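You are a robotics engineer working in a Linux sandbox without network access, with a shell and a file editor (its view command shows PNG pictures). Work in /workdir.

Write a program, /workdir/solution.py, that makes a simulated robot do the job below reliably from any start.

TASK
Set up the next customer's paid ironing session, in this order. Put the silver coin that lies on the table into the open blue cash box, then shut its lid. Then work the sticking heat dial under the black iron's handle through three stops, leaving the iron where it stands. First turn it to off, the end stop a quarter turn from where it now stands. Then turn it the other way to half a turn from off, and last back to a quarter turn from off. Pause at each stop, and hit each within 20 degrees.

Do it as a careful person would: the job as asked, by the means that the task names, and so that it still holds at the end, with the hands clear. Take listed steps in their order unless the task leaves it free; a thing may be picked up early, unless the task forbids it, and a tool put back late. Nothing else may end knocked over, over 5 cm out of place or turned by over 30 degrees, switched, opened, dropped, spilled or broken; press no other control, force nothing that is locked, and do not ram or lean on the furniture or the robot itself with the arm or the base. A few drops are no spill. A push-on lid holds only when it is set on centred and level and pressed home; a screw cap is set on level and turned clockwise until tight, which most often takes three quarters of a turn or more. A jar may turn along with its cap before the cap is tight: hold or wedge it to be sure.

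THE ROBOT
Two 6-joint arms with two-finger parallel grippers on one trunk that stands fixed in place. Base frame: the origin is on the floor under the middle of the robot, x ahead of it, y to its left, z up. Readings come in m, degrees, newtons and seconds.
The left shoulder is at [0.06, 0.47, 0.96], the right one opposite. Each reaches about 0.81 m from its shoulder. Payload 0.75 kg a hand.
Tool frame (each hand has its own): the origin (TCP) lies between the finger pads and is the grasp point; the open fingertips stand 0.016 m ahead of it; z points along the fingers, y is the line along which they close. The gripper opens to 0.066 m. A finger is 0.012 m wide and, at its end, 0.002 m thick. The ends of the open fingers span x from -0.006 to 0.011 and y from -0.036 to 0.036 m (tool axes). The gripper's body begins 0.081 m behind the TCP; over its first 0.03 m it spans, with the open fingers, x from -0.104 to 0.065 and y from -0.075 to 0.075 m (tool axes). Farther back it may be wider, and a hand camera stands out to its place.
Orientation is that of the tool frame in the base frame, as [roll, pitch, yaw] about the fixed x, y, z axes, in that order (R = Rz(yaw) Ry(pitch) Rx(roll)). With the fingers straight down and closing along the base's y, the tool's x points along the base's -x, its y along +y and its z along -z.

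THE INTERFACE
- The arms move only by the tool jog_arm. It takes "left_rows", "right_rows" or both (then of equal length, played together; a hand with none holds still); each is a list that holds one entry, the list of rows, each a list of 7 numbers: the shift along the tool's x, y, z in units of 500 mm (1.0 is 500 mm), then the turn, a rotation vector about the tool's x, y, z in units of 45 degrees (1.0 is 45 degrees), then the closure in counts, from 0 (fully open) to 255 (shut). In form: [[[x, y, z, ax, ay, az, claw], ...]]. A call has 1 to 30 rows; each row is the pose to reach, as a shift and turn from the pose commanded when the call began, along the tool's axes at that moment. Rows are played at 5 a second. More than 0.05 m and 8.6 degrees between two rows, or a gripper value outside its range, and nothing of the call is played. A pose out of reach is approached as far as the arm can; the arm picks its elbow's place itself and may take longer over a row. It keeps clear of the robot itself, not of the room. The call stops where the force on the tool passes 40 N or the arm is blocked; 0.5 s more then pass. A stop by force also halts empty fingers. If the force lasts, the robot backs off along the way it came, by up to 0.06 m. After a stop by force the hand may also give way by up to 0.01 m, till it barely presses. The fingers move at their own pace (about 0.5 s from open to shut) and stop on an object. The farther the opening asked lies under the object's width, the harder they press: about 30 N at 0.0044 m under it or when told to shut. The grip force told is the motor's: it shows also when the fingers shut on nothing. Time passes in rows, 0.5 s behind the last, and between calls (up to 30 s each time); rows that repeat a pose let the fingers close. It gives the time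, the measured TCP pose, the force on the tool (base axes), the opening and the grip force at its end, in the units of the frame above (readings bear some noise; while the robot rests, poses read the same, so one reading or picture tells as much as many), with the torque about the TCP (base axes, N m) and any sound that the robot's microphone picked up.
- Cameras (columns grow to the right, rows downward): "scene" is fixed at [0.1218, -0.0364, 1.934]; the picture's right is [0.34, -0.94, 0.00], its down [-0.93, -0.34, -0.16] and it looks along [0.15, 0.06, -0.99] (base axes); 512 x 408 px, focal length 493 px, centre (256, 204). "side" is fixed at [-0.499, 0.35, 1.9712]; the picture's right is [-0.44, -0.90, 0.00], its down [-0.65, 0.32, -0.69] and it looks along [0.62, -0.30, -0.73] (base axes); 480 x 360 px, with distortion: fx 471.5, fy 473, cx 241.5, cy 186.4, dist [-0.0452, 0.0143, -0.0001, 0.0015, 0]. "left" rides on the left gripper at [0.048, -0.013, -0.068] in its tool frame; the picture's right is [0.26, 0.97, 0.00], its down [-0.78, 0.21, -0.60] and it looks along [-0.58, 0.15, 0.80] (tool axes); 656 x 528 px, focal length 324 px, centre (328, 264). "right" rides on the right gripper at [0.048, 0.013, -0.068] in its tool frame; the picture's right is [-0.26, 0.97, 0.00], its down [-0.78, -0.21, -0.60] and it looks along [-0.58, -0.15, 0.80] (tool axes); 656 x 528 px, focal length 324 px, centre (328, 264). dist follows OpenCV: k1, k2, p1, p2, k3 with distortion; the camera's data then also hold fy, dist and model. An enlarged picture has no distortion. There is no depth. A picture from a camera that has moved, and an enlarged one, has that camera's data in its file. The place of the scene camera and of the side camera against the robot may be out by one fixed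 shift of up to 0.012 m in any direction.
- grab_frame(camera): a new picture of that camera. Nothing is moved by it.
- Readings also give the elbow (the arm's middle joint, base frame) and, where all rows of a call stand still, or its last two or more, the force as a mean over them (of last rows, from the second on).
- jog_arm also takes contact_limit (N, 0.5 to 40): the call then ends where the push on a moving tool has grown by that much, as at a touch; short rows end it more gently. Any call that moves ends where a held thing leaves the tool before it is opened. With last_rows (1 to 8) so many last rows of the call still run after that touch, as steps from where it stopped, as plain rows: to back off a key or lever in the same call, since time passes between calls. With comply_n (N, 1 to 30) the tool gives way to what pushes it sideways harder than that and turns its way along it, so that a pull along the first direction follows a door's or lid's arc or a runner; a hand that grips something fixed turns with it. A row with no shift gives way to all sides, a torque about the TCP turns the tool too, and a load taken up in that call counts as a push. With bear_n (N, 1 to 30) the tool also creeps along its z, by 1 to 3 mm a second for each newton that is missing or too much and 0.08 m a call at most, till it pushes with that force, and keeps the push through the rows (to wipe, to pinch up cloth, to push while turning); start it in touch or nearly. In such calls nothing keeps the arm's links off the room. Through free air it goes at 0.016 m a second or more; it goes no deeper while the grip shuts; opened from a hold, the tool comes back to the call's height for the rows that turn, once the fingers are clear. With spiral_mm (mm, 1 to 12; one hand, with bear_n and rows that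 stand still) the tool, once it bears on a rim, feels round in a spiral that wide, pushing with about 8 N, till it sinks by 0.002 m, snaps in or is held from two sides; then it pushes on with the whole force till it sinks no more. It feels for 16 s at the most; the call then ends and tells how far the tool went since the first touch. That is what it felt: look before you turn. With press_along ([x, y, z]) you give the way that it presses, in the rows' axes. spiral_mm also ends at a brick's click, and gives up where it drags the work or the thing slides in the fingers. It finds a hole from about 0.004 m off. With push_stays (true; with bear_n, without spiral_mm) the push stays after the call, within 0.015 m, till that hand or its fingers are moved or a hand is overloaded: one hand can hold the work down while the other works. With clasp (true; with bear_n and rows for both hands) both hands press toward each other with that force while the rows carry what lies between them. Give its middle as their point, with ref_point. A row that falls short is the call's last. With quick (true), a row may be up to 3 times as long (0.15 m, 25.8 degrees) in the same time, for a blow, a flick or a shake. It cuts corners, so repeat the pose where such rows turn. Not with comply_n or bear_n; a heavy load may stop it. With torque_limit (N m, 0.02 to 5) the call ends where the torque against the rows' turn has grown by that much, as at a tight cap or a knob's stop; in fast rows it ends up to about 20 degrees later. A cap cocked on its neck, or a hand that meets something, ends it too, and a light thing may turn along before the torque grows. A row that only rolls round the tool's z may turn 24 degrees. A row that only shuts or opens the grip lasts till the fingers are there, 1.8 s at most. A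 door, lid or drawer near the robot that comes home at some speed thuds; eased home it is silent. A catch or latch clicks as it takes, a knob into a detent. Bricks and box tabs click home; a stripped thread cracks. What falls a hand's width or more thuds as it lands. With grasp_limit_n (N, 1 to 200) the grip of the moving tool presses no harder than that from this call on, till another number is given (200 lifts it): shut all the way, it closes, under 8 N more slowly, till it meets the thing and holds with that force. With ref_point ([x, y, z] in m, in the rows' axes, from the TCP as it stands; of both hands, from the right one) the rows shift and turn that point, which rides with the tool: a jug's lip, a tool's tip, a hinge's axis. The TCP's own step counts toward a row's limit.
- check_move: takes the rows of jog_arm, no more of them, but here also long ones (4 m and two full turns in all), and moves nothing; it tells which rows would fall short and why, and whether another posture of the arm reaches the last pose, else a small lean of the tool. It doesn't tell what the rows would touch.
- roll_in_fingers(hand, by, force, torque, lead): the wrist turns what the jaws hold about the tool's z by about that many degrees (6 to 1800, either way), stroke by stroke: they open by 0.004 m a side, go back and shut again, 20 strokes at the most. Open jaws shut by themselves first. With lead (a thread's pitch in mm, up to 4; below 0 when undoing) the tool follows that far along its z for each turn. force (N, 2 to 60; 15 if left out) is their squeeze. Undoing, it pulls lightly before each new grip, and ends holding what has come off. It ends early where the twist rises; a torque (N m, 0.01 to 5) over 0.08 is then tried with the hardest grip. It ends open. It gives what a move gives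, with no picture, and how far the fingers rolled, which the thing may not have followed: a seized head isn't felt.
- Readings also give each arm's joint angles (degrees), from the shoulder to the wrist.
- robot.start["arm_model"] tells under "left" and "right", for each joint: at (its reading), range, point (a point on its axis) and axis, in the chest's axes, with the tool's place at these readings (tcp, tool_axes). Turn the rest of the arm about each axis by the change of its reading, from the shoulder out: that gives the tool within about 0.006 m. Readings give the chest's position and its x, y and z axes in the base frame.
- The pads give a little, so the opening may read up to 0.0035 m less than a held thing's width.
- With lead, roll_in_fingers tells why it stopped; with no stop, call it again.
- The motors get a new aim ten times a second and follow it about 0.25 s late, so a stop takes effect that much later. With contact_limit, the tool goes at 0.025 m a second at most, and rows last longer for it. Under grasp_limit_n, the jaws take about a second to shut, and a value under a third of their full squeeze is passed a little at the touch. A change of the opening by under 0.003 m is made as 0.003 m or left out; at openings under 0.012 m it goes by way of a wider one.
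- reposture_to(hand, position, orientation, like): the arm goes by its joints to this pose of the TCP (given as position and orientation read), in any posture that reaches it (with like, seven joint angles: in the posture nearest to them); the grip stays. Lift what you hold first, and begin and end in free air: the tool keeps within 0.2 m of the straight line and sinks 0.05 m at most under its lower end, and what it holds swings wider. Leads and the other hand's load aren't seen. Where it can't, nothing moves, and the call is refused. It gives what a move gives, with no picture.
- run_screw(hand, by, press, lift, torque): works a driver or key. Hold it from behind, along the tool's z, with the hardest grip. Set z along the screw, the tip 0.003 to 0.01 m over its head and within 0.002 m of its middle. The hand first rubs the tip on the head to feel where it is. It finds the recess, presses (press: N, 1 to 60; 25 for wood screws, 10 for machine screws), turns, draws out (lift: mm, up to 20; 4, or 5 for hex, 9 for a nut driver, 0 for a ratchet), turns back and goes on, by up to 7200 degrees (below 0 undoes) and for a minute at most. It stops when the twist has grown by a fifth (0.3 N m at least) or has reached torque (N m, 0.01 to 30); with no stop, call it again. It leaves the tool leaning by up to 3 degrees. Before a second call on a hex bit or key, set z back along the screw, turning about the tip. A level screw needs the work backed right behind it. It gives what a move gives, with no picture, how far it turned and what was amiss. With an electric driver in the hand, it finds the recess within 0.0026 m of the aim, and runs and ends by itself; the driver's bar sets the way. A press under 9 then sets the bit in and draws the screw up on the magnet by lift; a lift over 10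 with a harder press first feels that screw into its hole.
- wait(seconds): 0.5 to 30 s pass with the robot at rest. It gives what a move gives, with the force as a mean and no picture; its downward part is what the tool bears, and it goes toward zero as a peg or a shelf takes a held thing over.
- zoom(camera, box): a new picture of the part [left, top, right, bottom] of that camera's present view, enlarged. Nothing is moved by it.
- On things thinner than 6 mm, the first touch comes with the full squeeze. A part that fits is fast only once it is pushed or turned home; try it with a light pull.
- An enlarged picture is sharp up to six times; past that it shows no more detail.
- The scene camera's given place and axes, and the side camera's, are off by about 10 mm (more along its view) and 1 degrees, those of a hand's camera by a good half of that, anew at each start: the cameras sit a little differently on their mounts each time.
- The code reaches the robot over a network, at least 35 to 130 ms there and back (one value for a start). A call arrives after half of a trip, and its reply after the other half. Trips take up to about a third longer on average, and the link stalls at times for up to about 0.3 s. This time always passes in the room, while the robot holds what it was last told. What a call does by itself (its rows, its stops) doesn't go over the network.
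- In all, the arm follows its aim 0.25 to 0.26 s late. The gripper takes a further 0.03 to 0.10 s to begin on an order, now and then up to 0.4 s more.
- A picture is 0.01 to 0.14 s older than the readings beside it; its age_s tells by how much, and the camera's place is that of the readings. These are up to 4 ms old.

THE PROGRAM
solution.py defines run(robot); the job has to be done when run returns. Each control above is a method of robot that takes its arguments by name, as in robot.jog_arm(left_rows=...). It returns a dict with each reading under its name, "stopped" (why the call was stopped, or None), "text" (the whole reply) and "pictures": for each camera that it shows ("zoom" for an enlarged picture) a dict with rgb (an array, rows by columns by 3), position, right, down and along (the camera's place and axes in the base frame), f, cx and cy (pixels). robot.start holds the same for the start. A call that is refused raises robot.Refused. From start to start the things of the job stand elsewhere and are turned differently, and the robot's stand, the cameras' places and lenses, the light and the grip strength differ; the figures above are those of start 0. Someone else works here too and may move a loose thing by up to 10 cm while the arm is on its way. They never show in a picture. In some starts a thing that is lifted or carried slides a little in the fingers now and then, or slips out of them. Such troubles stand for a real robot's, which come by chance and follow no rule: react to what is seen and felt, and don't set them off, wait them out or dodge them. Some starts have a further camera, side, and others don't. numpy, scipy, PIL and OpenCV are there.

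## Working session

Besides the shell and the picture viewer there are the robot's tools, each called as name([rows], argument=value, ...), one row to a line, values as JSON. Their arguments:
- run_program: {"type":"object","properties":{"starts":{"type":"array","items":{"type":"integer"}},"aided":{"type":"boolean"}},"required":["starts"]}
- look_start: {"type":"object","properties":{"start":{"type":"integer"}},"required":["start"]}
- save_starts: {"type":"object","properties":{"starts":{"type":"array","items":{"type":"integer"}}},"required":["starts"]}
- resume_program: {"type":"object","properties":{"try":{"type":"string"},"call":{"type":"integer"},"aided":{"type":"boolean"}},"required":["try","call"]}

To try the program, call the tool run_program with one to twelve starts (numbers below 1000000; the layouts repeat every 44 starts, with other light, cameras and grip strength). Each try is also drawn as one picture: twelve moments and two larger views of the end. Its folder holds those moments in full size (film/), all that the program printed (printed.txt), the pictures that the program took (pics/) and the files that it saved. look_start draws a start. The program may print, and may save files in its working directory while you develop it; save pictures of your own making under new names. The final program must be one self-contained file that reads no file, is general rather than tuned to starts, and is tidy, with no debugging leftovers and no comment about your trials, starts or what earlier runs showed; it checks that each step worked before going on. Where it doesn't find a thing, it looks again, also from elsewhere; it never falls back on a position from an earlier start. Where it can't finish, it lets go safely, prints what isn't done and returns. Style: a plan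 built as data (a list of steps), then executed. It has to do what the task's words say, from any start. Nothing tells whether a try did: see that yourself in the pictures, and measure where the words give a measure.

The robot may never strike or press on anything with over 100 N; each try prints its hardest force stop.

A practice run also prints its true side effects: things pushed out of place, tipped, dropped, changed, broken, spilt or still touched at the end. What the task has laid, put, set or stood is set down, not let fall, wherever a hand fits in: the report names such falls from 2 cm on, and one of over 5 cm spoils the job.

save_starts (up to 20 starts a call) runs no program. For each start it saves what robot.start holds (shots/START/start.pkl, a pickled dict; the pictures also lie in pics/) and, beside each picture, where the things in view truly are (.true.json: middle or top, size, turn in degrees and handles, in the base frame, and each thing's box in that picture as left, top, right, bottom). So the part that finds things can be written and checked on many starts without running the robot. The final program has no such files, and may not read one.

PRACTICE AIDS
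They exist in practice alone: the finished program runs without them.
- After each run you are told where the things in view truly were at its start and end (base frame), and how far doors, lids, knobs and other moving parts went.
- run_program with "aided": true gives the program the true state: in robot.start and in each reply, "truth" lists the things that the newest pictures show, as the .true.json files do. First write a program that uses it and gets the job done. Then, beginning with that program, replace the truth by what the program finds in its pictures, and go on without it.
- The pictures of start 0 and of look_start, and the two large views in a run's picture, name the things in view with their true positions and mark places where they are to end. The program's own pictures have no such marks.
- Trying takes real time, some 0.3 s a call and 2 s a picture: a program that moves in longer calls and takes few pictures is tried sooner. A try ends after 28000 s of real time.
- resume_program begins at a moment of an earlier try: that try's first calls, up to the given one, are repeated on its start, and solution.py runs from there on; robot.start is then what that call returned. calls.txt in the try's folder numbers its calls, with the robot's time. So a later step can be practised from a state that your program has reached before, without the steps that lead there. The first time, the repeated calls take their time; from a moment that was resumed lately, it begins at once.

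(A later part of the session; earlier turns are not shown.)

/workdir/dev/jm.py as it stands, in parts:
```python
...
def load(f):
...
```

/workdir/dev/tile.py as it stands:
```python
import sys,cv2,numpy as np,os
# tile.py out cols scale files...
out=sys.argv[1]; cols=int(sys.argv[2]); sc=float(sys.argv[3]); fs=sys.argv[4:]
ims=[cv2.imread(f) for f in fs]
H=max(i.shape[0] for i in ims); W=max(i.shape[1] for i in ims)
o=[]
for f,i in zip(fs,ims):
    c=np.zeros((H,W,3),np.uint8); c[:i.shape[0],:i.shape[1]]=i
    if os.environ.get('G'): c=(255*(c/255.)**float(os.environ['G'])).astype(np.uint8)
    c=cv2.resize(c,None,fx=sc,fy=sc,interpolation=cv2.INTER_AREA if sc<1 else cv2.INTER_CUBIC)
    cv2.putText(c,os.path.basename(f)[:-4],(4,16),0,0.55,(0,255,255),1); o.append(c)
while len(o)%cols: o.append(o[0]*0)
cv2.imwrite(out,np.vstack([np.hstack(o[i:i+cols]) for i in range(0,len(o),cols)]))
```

```bash
cd /workdir; ls; ls src dev runs; cat src/a_base.py src/b_view.py
```

```text
dev
pics
runs
shots
solution.py
src
start0
dev:
dialfit.py
dialref.py
e1.py
e10.py
e2.py
e3.py
e4.py
e5.py
e6.py
e7.py
e8.py
e9.py
fing.py
fits.pkl
fits2.pkl
fm.png
jm.py
lib0.py
lib1.py
load.py
m0.png
m1.png
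m2.png
m3.png
mk.sh
mont.py
ortho.py
reg.py
s.py
show10.py
summ.py
t.png
t2.png
tile.py
tips.py
tips2.py

runs:
002_start1
006_start1
007_start17
008_start17
008_start3
009_start17
010_start0
010_start10
010_start12
010_start2
010_start20
010_start26
010_start39
010_start40
010_start41
010_start43
010_start6
010_start8
011_start26
012_start26
012_start3
012_start9
013_start14
013_start26
014_start26
014_start9
015_start26
015_start39
015_start6
016_start39
017_start39
018_start26
018_start39
019_start39
020_start10
020_start39
021_start10
021_start39

src:
a_base.py
b_view.py
c_arm.py
d_dial.py
"""Put the coin into the cash box, shut its lid, and work the iron's heat dial through its stops.

Lengths are in metres and angles in degrees. A pose is a position p and a rotation matrix R.
"""
import cv2
import numpy as np
from scipy.optimize import least_squares, minimize
from scipy.spatial.transform import Rotation

UP = np.array([0.0, 0.0, 1.0])
TABLE_Z = 0.78


class Failure(Exception):
    """A step cannot be finished."""


# ---------------------------------------------------------------- geometry

def unit(v):
    v = np.asarray(v, float)
    return v / np.linalg.norm(v, axis=-1, keepdims=True)


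def wrap(angle):
    return (angle + 180) % 360 - 180


def rot(vector):
    return cv2.Rodrigues(np.asarray(vector, float))[0]


def rot_vector(R):
    return Rotation.from_matrix(R).as_rotvec()


def rot_z(angle):
    return rot(UP * np.radians(angle))


def bearing(v):
    return float(np.degrees(np.arctan2(v[1], v[0])))


def tool_axes(heading, tilt=0.0, spin=0.0):
    """Fingers leaning from straight down toward a heading, then spun about themselves."""
    return rot_z(heading) @ rot([0, -np.radians(tilt), 0]) @ np.diag([-1.0, 1.0, -1.0]) @ rot_z(spin)


def line(start, end, step=0.03, turn_step=6.0):
    """Evenly spaced poses after start, up to and including end."""
    (p0, R0), (p1, R1) = start, end
    turn = rot_vector(R0.T @ R1)
    n = int(np.ceil(max(np.linalg.norm(p1 - p0) / step, np.degrees(np.linalg.norm(turn)) / turn_step, 1)))
    return [(p0 + (p1 - p0) * k / n, R0 @ rot(turn * k / n)) for k in range(1, n + 1)]


# ---------------------------------------------------------------- pictures

class View:
    """A picture with its pinhole camera; the columns of axes are right, down and along."""

    def __init__(self, picture, position=None, axes=None):
        self.picture, self.rgb = picture, picture["rgb"]
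        self.f, self.centre = picture["f"], np.array([picture["cx"], picture["cy"]])
        self.position = np.array(picture["position"]) if position is None else position
        self.axes = np.array([picture[k] for k in ("right", "down", "along")]).T if axes is None else axes
        self.size = np.array(self.rgb.shape[1::-1])

    def project(self, points):
        q = (points - self.position) @ self.axes
        return self.centre + self.f * q[..., :2] / np.maximum(q[..., 2:], 1e-3)

    def on_plane(self, pixels, z):
        q = (np.asarray(pixels, float) - self.centre) / self.f
        rays = np.concatenate([q, np.ones_like(q[..., :1])], -1) @ self.axes.T
        return self.position + rays * (z - self.position[2]) / rays[..., 2:]

    def scale(self, point):
        """Pixels to a metre at a point."""
        return self.f / ((point - self.position) @ self.axes[:, 2])

    def shows(self, points, margin=0):
        pixels = self.project(points)
        return ((pixels >= margin) & (pixels <= self.size - margin)).all(-1)

    def sample(self, image, points):
        return sample(image, self.project(points))

    def from_above(self, image, middle, half, step):
        """The level plane through middle, with x to the right and y upward, and its points."""
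        n = int(half / step)
        x, y = np.meshgrid(np.arange(-n, n + 1) * step, np.arange(n, -n - 1, -1) * step)
        points = middle + np.stack([x, y, 0 * x], -1)
        return self.sample(image, points), points


def sample(image, pixels):
    flat = (pixels.reshape(-1, 2) - 0.5).astype(np.float32)
    padded = np.vstack([flat, np.zeros((-len(flat) % 256, 2), np.float32)]).reshape(-1, 256, 2)
    values = cv2.remap(image, padded, None, cv2.INTER_LINEAR)
    return values.reshape(-1, *image.shape[2:])[:len(flat)].reshape(pixels.shape[:-1] + image.shape[2:])


def blur(image, sigma):
    return cv2.GaussianBlur(image.astype(np.float32), (0, 0), sigma)


def disc(radius):
    return cv2.getStructuringElement(cv2.MORPH_ELLIPSE, (2 * int(max(radius, 1)) + 1,) * 2)


def gradient(image, sigma):
    """Gradient, scaled so that a step of one gives about one."""
    smooth = blur(image, sigma)
    return np.stack([cv2.Sobel(smooth, cv2.CV_32F, 1, 0), cv2.Sobel(smooth, cv2.CV_32F, 0, 1)], -1) * sigma * 0.31


def edge_normals(view, points, directions):
    tangents = unit(view.project(points + directions * 1e-4) - view.project(points))
    return np.stack([tangents[..., 1], -tangents[..., 0]], -1)


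def nearest_edges(slopes, pixels, normals, reach):
    """For each pixel, the steepest rise along its normal within reach, and how steep it is."""
    offsets = np.linspace(-reach, reach, 33)
    rise = (sample(slopes, pixels[:, None] + offsets[:, None] * normals[:, None]) * normals[:, None]).sum(-1)
    return pixels + offsets[rise.argmax(1), None] * normals, rise.max(1)


def polish(cost, x, spread):
    simplex = x + np.vstack([np.zeros(len(x)), np.eye(len(x))]) * spread
    return minimize(cost, x, method="Nelder-Mead",
                    options=dict(initial_simplex=simplex, xatol=0.02, fatol=1e-4, maxfev=500))


# ---------------------------------------------------------------- hand cameras

FINGER_OUTLINE = [((0.0161, 0.0155, -0.02), (0.0082, 0.0013, 0.016), 14),  # tool frame, from the pad's face
                  ((0.0082, 0.0, 0.016), (-0.0018, 0.0, 0.016), 10),
                  ((-0.0018, 0.0, 0.016), (-0.0133, 0.0028, -0.02), 14)]


def nominal_mount(picture, side):
    s = 1 if side == "right" else -1
    along = unit([-0.5767, -0.153 * s, 0.8025])
    right = unit(np.cross(UP, along) * -1)
    return View(picture, np.array([0.048, 0.013 * s, -0.068]), np.array([right, np.cross(along, right), along]).T)


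def fit_mount(picture, side, width):
    """Place a hand camera in its tool frame from the outline of the open fingers. Returns (view, quality)."""
    nominal = nominal_mount(picture, side)
    points, directions = [], []
    for s in (-1, 1):
        for a, b, n in FINGER_OUTLINE:
            a, b = (np.add(end, [0, width / 2, 0]) * [1, s, 1] for end in (a, b))
            points += [a + (b - a) * (k + 0.5) / n for k in range(n)]
            directions += [unit(a - b) * s] * n
    points, directions = np.array(points), np.array(directions)

    def moved(x):
        return View(picture, nominal.position + x[:3], rot(x[3:]) @ nominal.axes)

    light = np.log(picture["rgb"].max(2) + 10.0)
    steps = np.arange(-0.018, 0.0181, 0.0012)
    shifts = np.stack(np.meshgrid(steps, steps, steps), -1).reshape(-1, 3)
    rises = (nominal.sample(gradient(light, 2.5), points - shifts[:, None])
             * edge_normals(nominal, points, directions)).sum(-1)
    scores = np.clip(rises, -0.1, 0.3).mean(1)
    x, slopes = np.r_[shifts[scores.argmax()], 0, 0, 0], gradient(light, 1.0)
    for reach in (4, 2.5, 2):
        normals = edge_normals(moved(x), points, directions)
        targets, rise = nearest_edges(slopes, moved(x).project(points), normals, reach)
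        x = least_squares(lambda x: np.r_[((moved(x).project(points) - targets) * normals).sum(1) * (rise > 0.08) / 0.4,
                                          x[3:] / 0.008], x, x_scale=[0.001] * 3 + [0.01] * 3, loss="soft_l1").x
    return moved(x), scores.max()
```

```bash
cd /workdir; cat src/c_arm.py src/d_dial.py; cat dev/e9.py; cat dev/load.py dev/mk.sh dev/summ.py
```

```text
# ---------------------------------------------------------------- arms

STIFFNESS = np.array([190.0, 143.0, 286.0, 115.0, 115.0, 115.0])  # N m / rad: waist, shoulder, elbow, wrist
OPEN, SHUT = 0, 255


class Arm:
    """One arm. Its joints are soft and stick, so each aim leads the wanted pose by what they need."""

    def __init__(self, robot, name):
        self.robot, self.name, self.claw = robot, name, OPEN
        model = robot.start["arm_model"][name]
        points = np.array(model["point"]) + robot.start["chest position"]
        self.shoulder = points[1]
        self.upper = np.linalg.norm(points[3] - points[1])
        self.lower = np.linalg.norm(points[5] - points[3])
        self.hand = np.linalg.norm(np.add(model["tcp"], robot.start["chest position"]) - points[5])
        self.read(robot.start)
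        self.find_aim()
        self.mount, _ = fit_mount(robot.start["pictures"][name], name, self.width)

    def read(self, reply):
        self.reply = reply
        self.p = np.array(reply[self.name + "_position"])
        self.R = Rotation.from_euler("xyz", reply[self.name + "_orientation"], degrees=True).as_matrix()
        self.force = np.array(reply.get(self.name + "_mean force", reply[self.name + "_force"]))
        self.width = reply[self.name + "_grip_width"]

    def posture(self, p, R):
        """Angles (rad) of waist, shoulder and elbow; places and axes of the six joints."""
        wrist = p - self.hand * R[:, 2]
        d = wrist - self.shoulder
        out = unit(d * [1, 1, 0])
        a, b = self.upper, self.lower
        c = min(np.linalg.norm(d), a + b - 1e-3)
        rise = np.arctan2(d[2], d @ out) + np.arccos((a * a + c * c - b * b) / (2 * a * c))
        bend = np.pi - np.arccos((a * a + b * b - c * c) / (2 * a * b))
        elbow = self.shoulder + a * (np.cos(rise) * out + np.sin(rise) * UP)
        across = np.cross(UP, out)
        return (np.array([np.arctan2(d[1], d[0]), -rise, bend]),
                np.array([self.shoulder, self.shoulder, elbow, wrist, wrist, wrist]),
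                np.array([UP, across, across, *R.T]))

    def lead(self, p, R, torques):
        """The aim at which the motors give these torques while the tool stands at a pose."""
        _, places, axes = self.posture(p, R)
        turns = axes * (torques / STIFFNESS)[:, None]
        return p + np.cross(turns, p - places).sum(0), rot(turns.sum(0)) @ R

    def find_aim(self):
        """Work out the present aim from the force reading. Valid in free air."""
        _, places, axes = self.posture(self.p, self.R)
        self.aim = self.lead(self.p, self.R, -np.cross(axes, places[3] - places) @ self.force)

    def follow(self, poses, push=None, claw=None, **options):
        """Go through poses, exerting the force push (one for all, or one each). Returns why it stopped."""
        pushes = np.broadcast_to(np.zeros(3) if push is None else push, (len(poses), 3))
        self.claw = self.claw if claw is None else claw
        angles, way, aims = self.posture(self.p, self.R)[0], np.zeros(3), []
        for (p, R), force in zip(poses, pushes):
            new_angles, places, axes = self.posture(p, R)
            change, angles = new_angles - angles, new_angles
            way = np.where(np.abs(change) > 1e-5, np.clip(change / 8e-4, -1, 1), way)
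            reach = np.linalg.norm((places[3] - places[0])[:2])
            friction = np.where(way > 0, [0.3, 0.16 + 3.46 * reach, 1.8], [0.3, 0.32 + 6.85 * reach, 2.2]) * way
            aim = self.lead(p, R, np.cross(axes, p - places) @ force + np.r_[friction, 0, 0, 0])
            aims += line(aims[-1] if aims else self.aim, aim, 0.045, 8.0)
        for first in range(0, len(aims), 30):
            part, (p0, R0) = aims[first:first + 30], self.aim
            rows = [[*map(float, R0.T @ (p - p0) / 0.5), *map(float, np.degrees(rot_vector(R0.T @ R)) / 45), self.claw]
                    for p, R in part]
            self.read(self.robot.jog_arm(**{self.name + "_rows": [rows]}, **options))
            self.aim = part[-1]
            stopped = self.reply["stopped"] or ("out of reach" if "out of reach" in self.reply["text"] else None)
            if stopped or push is None:
                self.find_aim()
            if stopped:
                return stopped
        return None

    def move(self, p, R=None, within=None, step=0.03, **options):
        """Move in a straight line through free air; correct what is left over within."""
        goal = np.asarray(p, float), self.R if R is None else R
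        for _ in range(3):
            stopped = self.follow(line((self.p, self.R), goal, step) + [goal], **options)
            if stopped or within is None or np.linalg.norm(self.p - goal[0]) < within:
                break
        return stopped

    def look(self):
        """A picture of the hand camera, placed in the frame of the arm's readings."""
        picture = self.robot.grab_frame(camera=self.name)["pictures"][self.name]
        return View(picture, self.p + self.R @ self.mount.position, self.R @ self.mount.axes)

    def look_at(self, point, radius):
        """An enlarged picture of the hand camera around a point."""
        wide = View(self.mount.picture, self.p + self.R @ self.mount.position, self.R @ self.mount.axes)
        return enlarge(self.robot, self.name, wide, point, radius)


def enlarge(robot, camera, wide, point, radius):
    """An enlarged picture that reaches at least radius to each side of a point, if the camera's view allows."""
    half = wide.size * np.clip(radius * wide.scale(point) / wide.size[1], 1 / 12, 0.499)
    middle = np.clip(wide.project(point), half, wide.size - half)
    reply = robot.zoom(camera=camera, box=[int(k) for k in (*(middle - half), *(middle + half))])
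    return View(reply["pictures"]["zoom"], wide.position, wide.axes)


# ---------------------------------------------------------------- reading the dial

# The dial's frame has its origin in the middle of its top and x through SILK; all words read along y.
DIAL_Z = 0.836
DIAL_WORDS = {"SILK": (15.9, 0, 5.0), "COTTON": (-15.9, 0, 2.8),  # middle and letter height, mm
              "OFF": (0, 16.0, 4.0), "WOOL": (0, -15.9, 2.48)}
GLYPHS = {"O": (0.06, 1.01, 1.13), "F": (0.1, 0.73, 0.89), "S": (0.04, 0.87, 0.97), "I": (0.1, 0.21, 0.4),
          "L": (0.1, 0.75, 0.89), "K": (0.1, 0.94, 1.05), "W": (0, 1.37, 1.37), "C": (0.06, 0.95, 1.05),
          "T": (0.02, 0.86, 0.89), "N": (0.1, 0.85, 1.05)}  # bearing, width and advance, in letter heights
LETTER_PX = 40


def word_bitmap(word, softness):
    """A word in sans-serif capitals, blurred by softness (mm), and the size of its pixels (mm)."""
    h = LETTER_PX
    bitmap, x = np.zeros((2 * h, int(sum(GLYPHS[c][2] for c in word) * h) + h), np.float32), 0.5
    for letter in word:
        lead, width, advance = GLYPHS[letter]
        sheet = cv2.putText(np.zeros((200, 200), np.uint8), letter, (20, 150), cv2.FONT_HERSHEY_SIMPLEX, 4, 255, 17)
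        u, v, du, dv = cv2.boundingRect(sheet)
        left, width = round((x + lead) * h), round(width * h)
        bitmap[h // 2:h // 2 + h, left:left + width] = cv2.resize(
            sheet[v:v + dv, u:u + du], (width, h), interpolation=cv2.INTER_AREA) / 255
        x += advance
    pixel = DIAL_WORDS[word][2] / h
    return blur(bitmap, softness / pixel), pixel


def word_samples(word, softness):
    """Points of the dial's top around a word, and the ink there with zero mean and unit norm."""
    bitmap, pixel = word_bitmap(word, softness)
    stride = max(1, round(max(softness, 0.25) / pixel))
    v, u = (k.ravel() for k in np.mgrid[0:bitmap.shape[0]:stride, 0:bitmap.shape[1]:stride])
    x, y, _ = DIAL_WORDS[word]
    points = np.stack([x + (v + 0.5 - bitmap.shape[0] / 2) * pixel, y + (u + 0.5 - bitmap.shape[1] / 2) * pixel, 0 * v], -1)
    return points / 1000, unit(bitmap[v, u] - bitmap[v, u].mean())


def dial_template(step):
    n = int(24 / step)
    x, y = np.meshgrid(np.arange(-n, n + 1) * step, np.arange(n, -n - 1, -1) * step)
    template = 0
    for word, (wx, wy, _) in DIAL_WORDS.items():
        bitmap, pixel = word_bitmap(word, step)
        template = template + sample(bitmap, np.stack([y - wy, x - wx], -1) / pixel + np.array(bitmap.shape[::-1]) / 2)
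    return template - blur(template, 5)


def white_ink(view, radius):
    """How much each pixel stands out as a bright stroke thinner than twice the radius (pixels)."""
    grey = blur(view.rgb.min(2), 0.7)
    ground = cv2.morphologyEx(grey, cv2.MORPH_OPEN, disc(radius))
    return np.tanh((grey - ground) / (0.6 * ground + 15))


def find_dial(view, guess, radius):
    """The pose of the dial's top from the words printed on it, or None."""
    per_mm = view.scale(guess) / 1000
    ink, template = white_ink(view, per_mm), dial_template(0.5)
    n, candidates = len(template) // 2, []
    for depth in (0.92, 1, 1.08):
        middle = view.position + (guess - view.position) * depth
        plan, points = view.from_above(blur(ink, 0.4 * per_mm), middle, radius + 0.025, 0.0005)
        for yaw in range(0, 360, 5):
            turned = cv2.warpAffine(template, cv2.getRotationMatrix2D((n, n), yaw, 1), template.shape)
            _, peak, _, (u, v) = cv2.minMaxLoc(cv2.matchTemplate(plan, turned, cv2.TM_CCORR))
            candidates.append((peak, yaw, points[v + n, u + n]))
    levels = [(softness, blur(ink, 0.8 * softness * per_mm), [word_samples(w, softness) for w in DIAL_WORDS])
              for softness in (0.6, 0.3, 0.15)]
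    tried, best = [], (1.0, None)
    for _, yaw, middle in sorted(candidates, key=lambda c: -c[0]):
        sight = unit(middle - view.position)
        if any(abs(wrap(yaw - a)) < 15 and np.linalg.norm(np.cross(sight, middle - m)) < 0.004 for a, m in tried):
            continue
        tried.append((yaw, middle))
        across = unit(np.cross(sight, UP))
        basis = np.array([across * 0.0005, np.cross(sight, across) * 0.0005, sight * 0.004])

        def pose(x):
            return middle + x[:3] @ basis, rot([x[4] * 0.03, x[5] * 0.03, 0]) @ rot_z(yaw + 2 * x[3])

        def cost(x):
            (p, R), total = pose(x), 0.005 * (x[4] ** 2 + x[5] ** 2)
            for points, pattern in words:
                seen = view.sample(image, p + points @ R.T)
                seen -= seen.mean()
                total -= (max(seen @ pattern, 0) / (np.linalg.norm(seen) + 0.01 * np.sqrt(len(seen)))) ** 2
            return total

        x = np.zeros(6)
        for softness, image, words in levels:
            x = polish(cost, x, 2 * softness).x
        best = max(best, (-cost(x), pose(x)), key=lambda b: b[0])
        if best[0] > 1.5 or len(tried) == 4:
            break
    view.quality = best[0]
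    return best[1]


def find_index_mark(view, dial, expected):
    """Bearing from the dial to the white mark on the iron's deck, within 20 degrees of expected, or None."""
    p, R = dial
    level = rot(np.cross(UP, R[:, 2]))
    ink = white_ink(view, 0.002 * view.scale(p))
    angles = expected + np.arange(-20, 20.1, 0.5)
    strips = np.array([[[r, side, -0.0087] for r in np.linspace(0.030, 0.034, 5)] for side in (0, -0.0025, 0.0025)])
    seen = np.array([view.sample(ink, p + strips @ (level @ rot_z(a)).T).mean(1) for a in angles])
    contrast = blur((seen[:, 0] - seen[:, 1:].max(1))[None], 2)[0]
    view.mark = contrast.max()
    return angles[contrast.argmax()] if contrast.max() > 0.3 else None


np.set_printoptions(precision=4,suppress=True,linewidth=160)
def things(o):
    T={}
    for t in o['truth']: T.setdefault(t['name'],t)
    return T
CASES=[dict(spin=0,a=30,r=0.022),dict(spin=0,a=40,r=0.022),dict(spin=90,a=30),dict(spin=90,a=45),dict(spin=90,a=55),dict(spin=90,a=45,tilt=50),dict(spin=90,a=60,tilt=55)]
def run(robot):
    T=things(robot.start); D=np.array(T["iron's heat dial"]['centre'])+[0,0,.004]
    a=Arm(robot,'right')
    a.move([D[0]-0.17,D[1],1.02],tool_axes(0,0)); a.move(D+[-0.13,0,0.13])
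    def now(): t=things(a.reply).get("iron's heat dial",{}); return t.get('now'),t.get('centre')[:2]
    def look(D):
        v=a.look_at(D,0.05); d=find_dial(v,D,0.025); print('q%.1f'%v.quality,end=' '); return d
    D,Rd=look(D); h=min((wrap(bearing(Rd[:,0])+s) for s in (90,-90)),key=lambda x:abs(x-20))
    H=rot_z(h); a.claw=255; spin=0
    for c in CASES:
        R=rot(np.cross(UP,Rd[:,2]))@tool_axes(h,c.get('tilt',42),c['spin']); N=5
        TIP=np.array([0.008,0,0.016]) if c['spin']==0 else np.array([0.003,-0.0015,0.016])
        def tipto(P,**kw): a.move(P-R@TIP,R,**kw)
        if c['spin']!=spin: a.move(a.p+H@[-0.04,0,0.07]); tipto(D+H@[-0.08,0,0.09]); spin=c['spin']
        tipto(D+H@([-0.05,0,0.04] if spin==0 else [-0.06,-0.012,0.028]))
        D,Rd=look(D); tip=a.p+a.R@TIP
        D=tip+rot(np.cross(Rd[:,2],UP))@(D-tip)
        arc=lambda t,z=0:D+H@(rot_z(t)@[-c.get('r',0.0205),0,z]-[max(z,0)*0.7,0,0])
        az=rot_z(bearing(a.p-a.hand*a.R[:,2]-a.shoulder))
        def rep(tag):
            e=H.T@(a.p+a.R@TIP-D); print(' ',tag,'r %.0f th %.0f z %.1f'%(np.hypot(*e[:2])*1e3,np.degrees(np.arctan2(-e[1],-e[0])),e[2]*1e3),'F',(az.T@a.force).round(0),*now(),a.reply['stopped'] or '',end='')
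        a0=c.get('a',30);a1=-a0
        tipto(arc(a0,0.015)); tipto(arc(a0,0.006),within=0.0015,step=0.008); print(c,end='')
        P=lambda t,z=0:(arc(t,z)-R@TIP,R)
        a.follow([P(a0,0.003),P(a0),P(a0,-0.001),P(a0,-0.001)],push=np.outer([0,0,0.5,1],-UP*N)); rep('down')
        a.follow([P(t,-0.001) for t in list(np.linspace(a0,a1,9)[1:])+[a1]],push=-UP*N); rep('arc')
        a.follow([P(t,-0.001) for t in list(np.linspace(a1,a0,9)[1:])+[a0]],push=-UP*N); rep('back')
        here=a.p.copy(); a.follow([(here+UP*z+H@[-z*.7,0,0],R) for z in (0.001,0.004,0.008,0.016)]); print()
import sys,glob,pickle,time,json
src=''.join(open(f).read() for f in sorted(glob.glob('/workdir/src/[a-y]_*.py')))
exec(compile(src,'src','exec'))
np.set_printoptions(precision=4,suppress=True,linewidth=170)
def tile(ims,cols,out='/workdir/dev/t.png',sc=1,gamma=1):
    H=max(i.shape[0] for i in ims);W=max(i.shape[1] for i in ims); o=[]
    for i in ims:
        if i.ndim==2: i=np.dstack([np.clip(i,0,255).astype(np.uint8)]*3)
        c=np.zeros((H,W,3),np.uint8); c[:i.shape[0],:i.shape[1]]=i; c=(255*(c/255.)**gamma).astype(np.uint8)
        o.append(cv2.resize(c,None,fx=sc,fy=sc,interpolation=cv2.INTER_AREA if sc<1 else cv2.INTER_LINEAR))
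    while len(o)%cols: o.append(o[0]*0)
    cv2.imwrite(out,np.vstack([np.hstack(o[i:i+cols]) for i in range(0,len(o),cols)])[...,::-1])
def lab(im,t):
    if im.ndim==2: im=np.dstack([np.clip(im,0,255).astype(np.uint8)]*3)
    im=np.ascontiguousarray(im).copy(); cv2.putText(im,str(t),(4,20),0,0.6,(255,255,0),2); return im
#!/bin/bash
cd /workdir; cat "$@" > solution.py
import json,pickle,glob,numpy as np
for s in range(44):
    d=pickle.load(open(f'shots/{s}/start.pkl','rb'))
    T={}
    for f in glob.glob(f'shots/{s}/pics/*.true.json'):
        for t in json.load(open(f))['things']: T[t['name']]=t
    c=T.get('coin');b=T.get('cash box');l=T.get('cash box lid');di=T.get("iron's heat dial")
    print(s,list(d['pictures'].keys())[3:], 'coin',c and (c['centre'],c['size']),'box',b and (b['centre'],b['size'],b['yaw']),'lid',l and (l['centre'],l['now'],l['shut_open']),'dial',di and (di['centre'],di['now'],di['shut_open']), [k for k in T if k not in('coin','cash box','cash box lid',"iron's heat dial")])
```

```bash
cd /workdir; cat > dev/summ2.py <<'E'
import json,pickle,glob,numpy as np
def truth(s):
    T={}
    for f in sorted(glob.glob(f'/workdir/shots/{s}/pics/*.true.json')):
        for t in json.load(open(f))['things']:
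            n=t['name']
            if n=='coin' and t['centre'][2]>0.7825: n='copper'
            T.setdefault(n,t)
    return T
if __name__=='__main__':
  for s in range(44):
    T=truth(s)
    c=T.get('coin');b=T.get('cash box');l=T.get('cash box lid');di=T.get("iron's heat dial");i=T.get('iron')
    d=pickle.load(open(f'shots/{s}/start.pkl','rb'))
    print(s,'coin',c and c['centre'][:2],'box',b and (b['centre'][:2],b['yaw']),'lid',l and (l['centre'][:2],l['now']),'iron',i and (i['centre'][:2],i['yaw']), 'L',np.round(d['left_position'],2),'R',np.round(d['right_position'],2))
  print(json.dumps(truth(1)))
E
python dev/summ2.py; sed -n 1,200p dev/lib0.py | grep -n "class Kin" -A45
```

```text
0 coin [0.274, 0.12] box ([0.28, 0.324], 95.0) lid ([0.282, 0.324], -0.0) iron None L [0.29 0.3  1.15] R [ 0.3  -0.47  1.16]
1 coin [0.46, 0.048] box ([0.367, 0.246], 159.0) lid ([0.321, 0.124], 105.0) iron None L [0.3  0.29 1.16] R [ 0.3  -0.47  1.16]
2 coin [0.365, -0.137] box ([0.423, 0.054], -15.0) lid ([0.456, 0.18], 105.0) iron None L [0.28 0.08 1.11] R [ 0.31 -0.18  1.14]
3 coin [0.477, 0.046] box ([0.343, 0.347], -105.0) lid ([0.469, 0.314], 105.0) iron None L [0.38 0.46 1.11] R [ 0.3  -0.47  1.16]
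4 coin [0.292, -0.023] box ([0.354, 0.295], 7.0) lid ([0.337, 0.424], 105.0) iron None L [0.24 0.26 1.17] R [ 0.3  -0.47  1.16]
5 coin [0.465, 0.068] box ([0.431, 0.288], 91.0) lid ([0.301, 0.286], 105.0) iron None L [0.35 0.33 1.11] R [ 0.3  -0.47  1.16]
6 coin [0.455, -0.124] box ([0.44, 0.16], 29.0) lid ([0.377, 0.273], 105.0) iron None L [0.29 0.2  1.11] R [ 0.28 -0.06  1.11]
7 coin [0.342, -0.102] box ([0.421, 0.273], 107.0) lid ([0.296, 0.236], 105.0) iron None L [0.29 0.2  1.11] R [ 0.29 -0.04  1.11]
8 coin [0.298, 0.07] box ([0.369, 0.307], 144.0) lid ([0.293, 0.201], 105.0) iron None L [0.34 0.43 1.11] R [ 0.3  -0.47  1.16]
9 coin [0.466, -0.04] box ([0.36, 0.21], 81.0) lid ([0.232, 0.23], 105.0) iron None L [0.29 0.2  1.13] R [ 0.28 -0.06  1.11]
10 coin [0.447, -0.04] box ([0.333, 0.156], -56.0) lid ([0.441, 0.228], 105.0) iron None L [0.3  0.19 1.11] R [ 0.28 -0.08  1.11]
11 coin [0.423, -0.102] box ([0.342, 0.256], -41.0) lid ([0.428, 0.354], 105.0) iron None L [0.33 0.25 1.11] R [ 0.29 -0.04  1.11]
12 coin [0.306, 0.104] box ([0.366, 0.312], -128.0) lid ([0.468, 0.232], 105.0) iron None L [0.31 0.4  1.18] R [ 0.3  -0.47  1.16]
13 coin [0.339, -0.156] box ([0.412, 0.131], -93.0) lid ([0.542, 0.123], 105.0) iron None L [0.28 0.09 1.11] R [ 0.27 -0.1   1.11]
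14 coin [0.436, -0.214] box ([0.366, 0.097], -105.0) lid ([0.491, 0.063], 105.0) iron None L [0.27 0.12 1.11] R [ 0.27 -0.11  1.11]
15 coin [0.325, -0.065] box ([0.419, 0.315], 9.0) lid ([0.399, 0.444], 105.0) iron None L [0.29 0.3  1.15] R [ 0.3  -0.47  1.16]
16 coin [0.396, 0.098] box ([0.418, 0.335], 100.0) lid ([0.29, 0.312], 105.0) iron None L [0.35 0.43 1.11] R [ 0.3  -0.47  1.16]
17 coin [0.456, -0.025] box ([0.358, 0.284], -178.0) lid ([0.362, 0.154], 105.0) iron None L [0.34 0.32 1.11] R [ 0.3  -0.47  1.16]
18 coin [0.369, -0.057] box ([0.393, 0.158], -100.0) lid ([0.521, 0.135], 105.0) iron ([0.54, -0.157], 90.0) L [0.3  0.18 1.11] R [ 0.28 -0.09  1.11]
19 coin [0.453, 0.032] box ([0.351, 0.252], 68.0) lid ([0.23, 0.3], 105.0) iron None L [0.3  0.29 1.14] R [ 0.3  -0.47  1.16]
20 coin [0.339, 0.023] box ([0.373, 0.28], 121.0) lid ([0.261, 0.214], 105.0) iron None L [0.33 0.35 1.15] R [ 0.3  -0.47  1.16]
21 coin [0.344, 0.122] box ([0.37, 0.302], -1.0) lid ([0.372, 0.432], 105.0) iron None L [0.29 0.4  1.17] R [ 0.3  -0.47  1.16]
22 coin [0.3, 0.04] box ([0.329, 0.219], -121.0) lid ([0.441, 0.153], 105.0) iron None L [0.32 0.33 1.15] R [ 0.3  -0.47  1.16]
23 coin [0.412, 0.045] box ([0.442, 0.259], 13.0) lid ([0.413, 0.386], 105.0) iron None L [0.31 0.28 1.11] R [ 0.3  -0.47  1.16]
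24 coin [0.302, 0.08] box ([0.38, 0.258], 168.0) lid ([0.353, 0.131], 105.0) iron None L [0.31 0.28 1.16] R [ 0.3  -0.47  1.16]
25 coin [0.284, -0.05] box ([0.361, 0.234], -39.0) lid ([0.444, 0.334], 105.0) iron ([0.563, -0.177], 94.0) L [0.33 0.26 1.11] R [ 0.29 -0.03  1.09]
26 coin [0.292, 0.035] box ([0.399, 0.224], 95.0) lid ([0.27, 0.212], 105.0) iron None L [0.34 0.36 1.11] R [ 0.3  -0.47  1.16]
27 coin [0.412, -0.069] box ([0.389, 0.337], 83.0) lid ([0.26, 0.352], 105.0) iron None L [0.32 0.3  1.17] R [ 0.3  -0.47  1.16]
28 coin [0.466, -0.05] box ([0.406, 0.225], 2.0) lid ([0.402, 0.355], 105.0) iron None L [0.32 0.27 1.11] R [ 0.28 -0.07  1.11]
29 coin [0.386, -0.013] box ([0.357, 0.277], -49.0) lid ([0.455, 0.362], 105.0) iron None L [0.31 0.34 1.11] R [ 0.3  -0.47  1.16]
30 coin [0.423, -0.099] box ([0.38, 0.254], -65.0) lid ([0.498, 0.308], 105.0) iron None L [0.3  0.18 1.13] R [ 0.28 -0.07  1.11]
31 coin [0.317, 0.048] box ([0.456, 0.182], -70.0) lid ([0.578, 0.227], 105.0) iron None L [0.29 0.21 1.11] R [ 0.28 -0.09  1.11]
32 coin [0.444, 0.08] box ([0.354, 0.358], -108.0) lid ([0.478, 0.319], 105.0) iron None L [0.26 0.33 1.16] R [ 0.3  -0.47  1.16]
33 coin [0.411, -0.096] box ([0.432, 0.098], -60.0) lid ([0.545, 0.163], 105.0) iron None L [0.27 0.11 1.11] R [ 0.28 -0.08  1.11]
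34 coin [0.418, -0.183] box ([0.412, 0.159], 83.0) lid ([0.283, 0.174], 105.0) iron None L [0.32 0.16 1.11] R [ 0.27 -0.11  1.11]
35 coin [0.474, 0.088] box ([0.338, 0.23], -105.0) lid ([0.464, 0.197], 105.0) iron None L [0.34 0.25 1.11] R [ 0.3  -0.47  1.16]
36 coin [0.383, -0.082] box ([0.385, 0.277], 85.0) lid ([0.255, 0.287], 105.0) iron None L [0.29 0.21 1.11] R [ 0.29 -0.05  1.11]
37 coin [0.311, -0.174] box ([0.383, 0.144], 41.0) lid ([0.297, 0.242], 105.0) iron None L [0.31 0.17 1.11] R [ 0.27 -0.11  1.11]
38 coin [0.317, 0.016] box ([0.345, 0.314], -112.0) lid ([0.465, 0.264], 105.0) iron None L [0.34 0.41 1.17] R [ 0.3  -0.47  1.16]
39 coin [0.366, -0.04] box ([0.403, 0.137], 5.0) lid ([0.391, 0.266], 105.0) iron None L [0.31 0.18 1.14] R [ 0.27 -0.1   1.11]
40 coin [0.371, -0.195] box ([0.411, 0.05], -163.0) lid ([0.449, -0.074], 105.0) iron None L [0.27 0.1  1.11] R [ 0.29 -0.2   1.11]
41 coin [0.32, -0.159] box ([0.324, 0.213], -64.0) lid ([0.441, 0.27], 105.0) iron ([0.574, -0.218], -76.0) L [0.31 0.18 1.11] R [ 0.28 -0.07  1.11]
42 coin [0.419, -0.098] box ([0.359, 0.197], -23.0) lid ([0.41, 0.317], 105.0) iron ([0.581, -0.189], -53.0) L [0.32 0.27 1.11] R [ 0.28 -0.08  1.11]
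43 coin [0.348, -0.146] box ([0.387, 0.14], 7.0) lid ([0.372, 0.269], 105.0) iron None L [0.26 0.12 1.11] R [ 0.28 -0.07  1.11]
{"coin": {"name": "coin", "centre": [0.46, 0.048, 0.781], "size": [0.024, 0.024, 0.002], "yaw": -97.0, "tilt": 0, "foot_top_z": [0.78, 0.782]}, "cash box": {"name": "cash box", "centre": [0.367, 0.246, 0.806], "size": [0.25, 0.168, 0.053], "yaw": 159.0, "tilt": 0, "foot_top_z": [0.78, 0.833], "box": [151, 0, 382, 243]}, "cash box lid": {"name": "cash box lid", "centre": [0.321, 0.124, 0.914], "handles": [[0.319, 0.118, 1.0]], "moves": "turns", "axis": [0.94, -0.35, 0.0], "pivot": [0.337, 0.165, 0.834], "now": 105.0, "shut_open": [0.0, 105.0], "box": [0, 0, 207, 207]}, "iron's heat dial": {"name": "iron's heat dial", "centre": [0.586, -0.211, 0.832], "handles": [[0.586, -0.211, 0.833]], "moves": "turns", "axis": [0.0, 0.0, 1.0], "pivot": [0.586, -0.211, 0.828], "now": 90.0, "shut_open": [0.0, 270.0]}, "copper": {"name": "coin", "centre": [0.419, 0.221, 0.785], "size": [0.024, 0.024, 0.002], "yaw": 169.0, "tilt": 0, "foot_top_z": [0.784, 0.786], "box": [230, 149, 249, 169]}}
13:class Kin:
14-    def __init__(s,m,chest):
15-        s.idx=[0,1,3,4,5,6]
16-        s.at=np.radians(np.array(m['at'])[s.idx]); s.rng=np.radians(np.array(m['range'])[s.idx])
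17-        s.pt=np.array(m['point'])[s.idx]+chest; s.ax=np.array([unit(m['axis'][i]) for i in s.idx])
18-        s.p0=np.array(m['tcp'])+chest; s.R0=Rot.from_matrix(np.array(m['tool_axes']).T).as_matrix()
19-    def fk(s,q,full=False):
20-        R=np.eye(3);t=np.zeros(3);P=[];A=[]
21-        for i in range(6):
22-            P.append(R@s.pt[i]+t);A.append(R@s.ax[i])
23-            Ri=rotv(s.ax[i]*(q[i]-s.at[i])); t=t+R@(s.pt[i]-Ri@s.pt[i]); R=R@Ri
24-        p=R@s.p0+t
25-        return (p,R@s.R0,np.array(P),np.array(A)) if full else (p,R@s.R0)
26-    def ik(s,p,R,q):
27-        q=np.array(q,float)
28-        for _ in range(60):
29-            pp,RR,P,A=s.fk(q,True)
30-            e=np.r_[p-pp,0.2*logr(R@RR.T)]
31-            if np.linalg.norm(e)<2e-4: break
32-            J=np.vstack([np.cross(A,pp-P).T,0.2*A.T])
33-            d=J.T@np.linalg.solve(J@J.T+1e-4*np.eye(6),e)
34-            q=np.clip(q+d*min(1,0.4/np.abs(d).max()),s.rng[:,0],s.rng[:,1])
35-        return q,np.linalg.norm(e)
36-class Arm:
37-    def __init__(s,robot,name):
38-        s.r=robot;s.n=name;s.o=robot.start;s.claw=0
39-        try: s.kin=Kin(robot.start['arm_model'][name],np.array(robot.start['chest position']))
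40-        except Exception as e: print('nokin',e)
41-        s.cp,s.cR=s.p,s.R
42-    @property
43-    def p(s): return np.array(s.o[s.n+'_position'])
44-    @property
45-    def R(s): return Rot.from_euler('xyz',s.o[s.n+'_orientation'],degrees=True).as_matrix()
46-    @property
47-    def F(s): return np.array(s.o[s.n+'_force'])
48-    @property
49-    def w(s): return s.o[s.n+'_grip_width']
50-    @property
51-    def q(s): return np.radians(np.array(s.o[s.n+'_joint angles'])[[0,1,3,4,5,6]])
52-    def show(s,tag=''):
53-        o=s.o;n=s.n
54-        print(f"{tag} t={o['t']} p={s.p} ori={o[n+'_orientation']} F={o[n+'_force']} T={o[n+'_wrist_torque']} w={s.w} g={o[n+'_gripper_force']} q={o[n+'_joint angles']} stop={o['stopped']}")
55-        ex=[l for l in o['text'].split('\n') if not l.startswith(('left_','right_','t:','chest','right joints','left joints'))]
56-        if ex: print('    ',ex)
57-    def play(s,poses,claws=None,**kw):
58-        rows=[]
```

```bash
cd /workdir; ls shots/1/pics; python dev/tile.py dev/t.png 4 0.9 $(for s in 0 1 2 3 7 9 13 17 20 24 37 40; do ls shots/$s/pics/*scene.png; done)
```

```text
000_left.json
000_left.png
000_left.true.json
000_right.json
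000_right.png
000_right.true.json
000_scene.json
000_scene.png
000_scene.true.json
000_side.json
000_side.png
000_side.true.json
```

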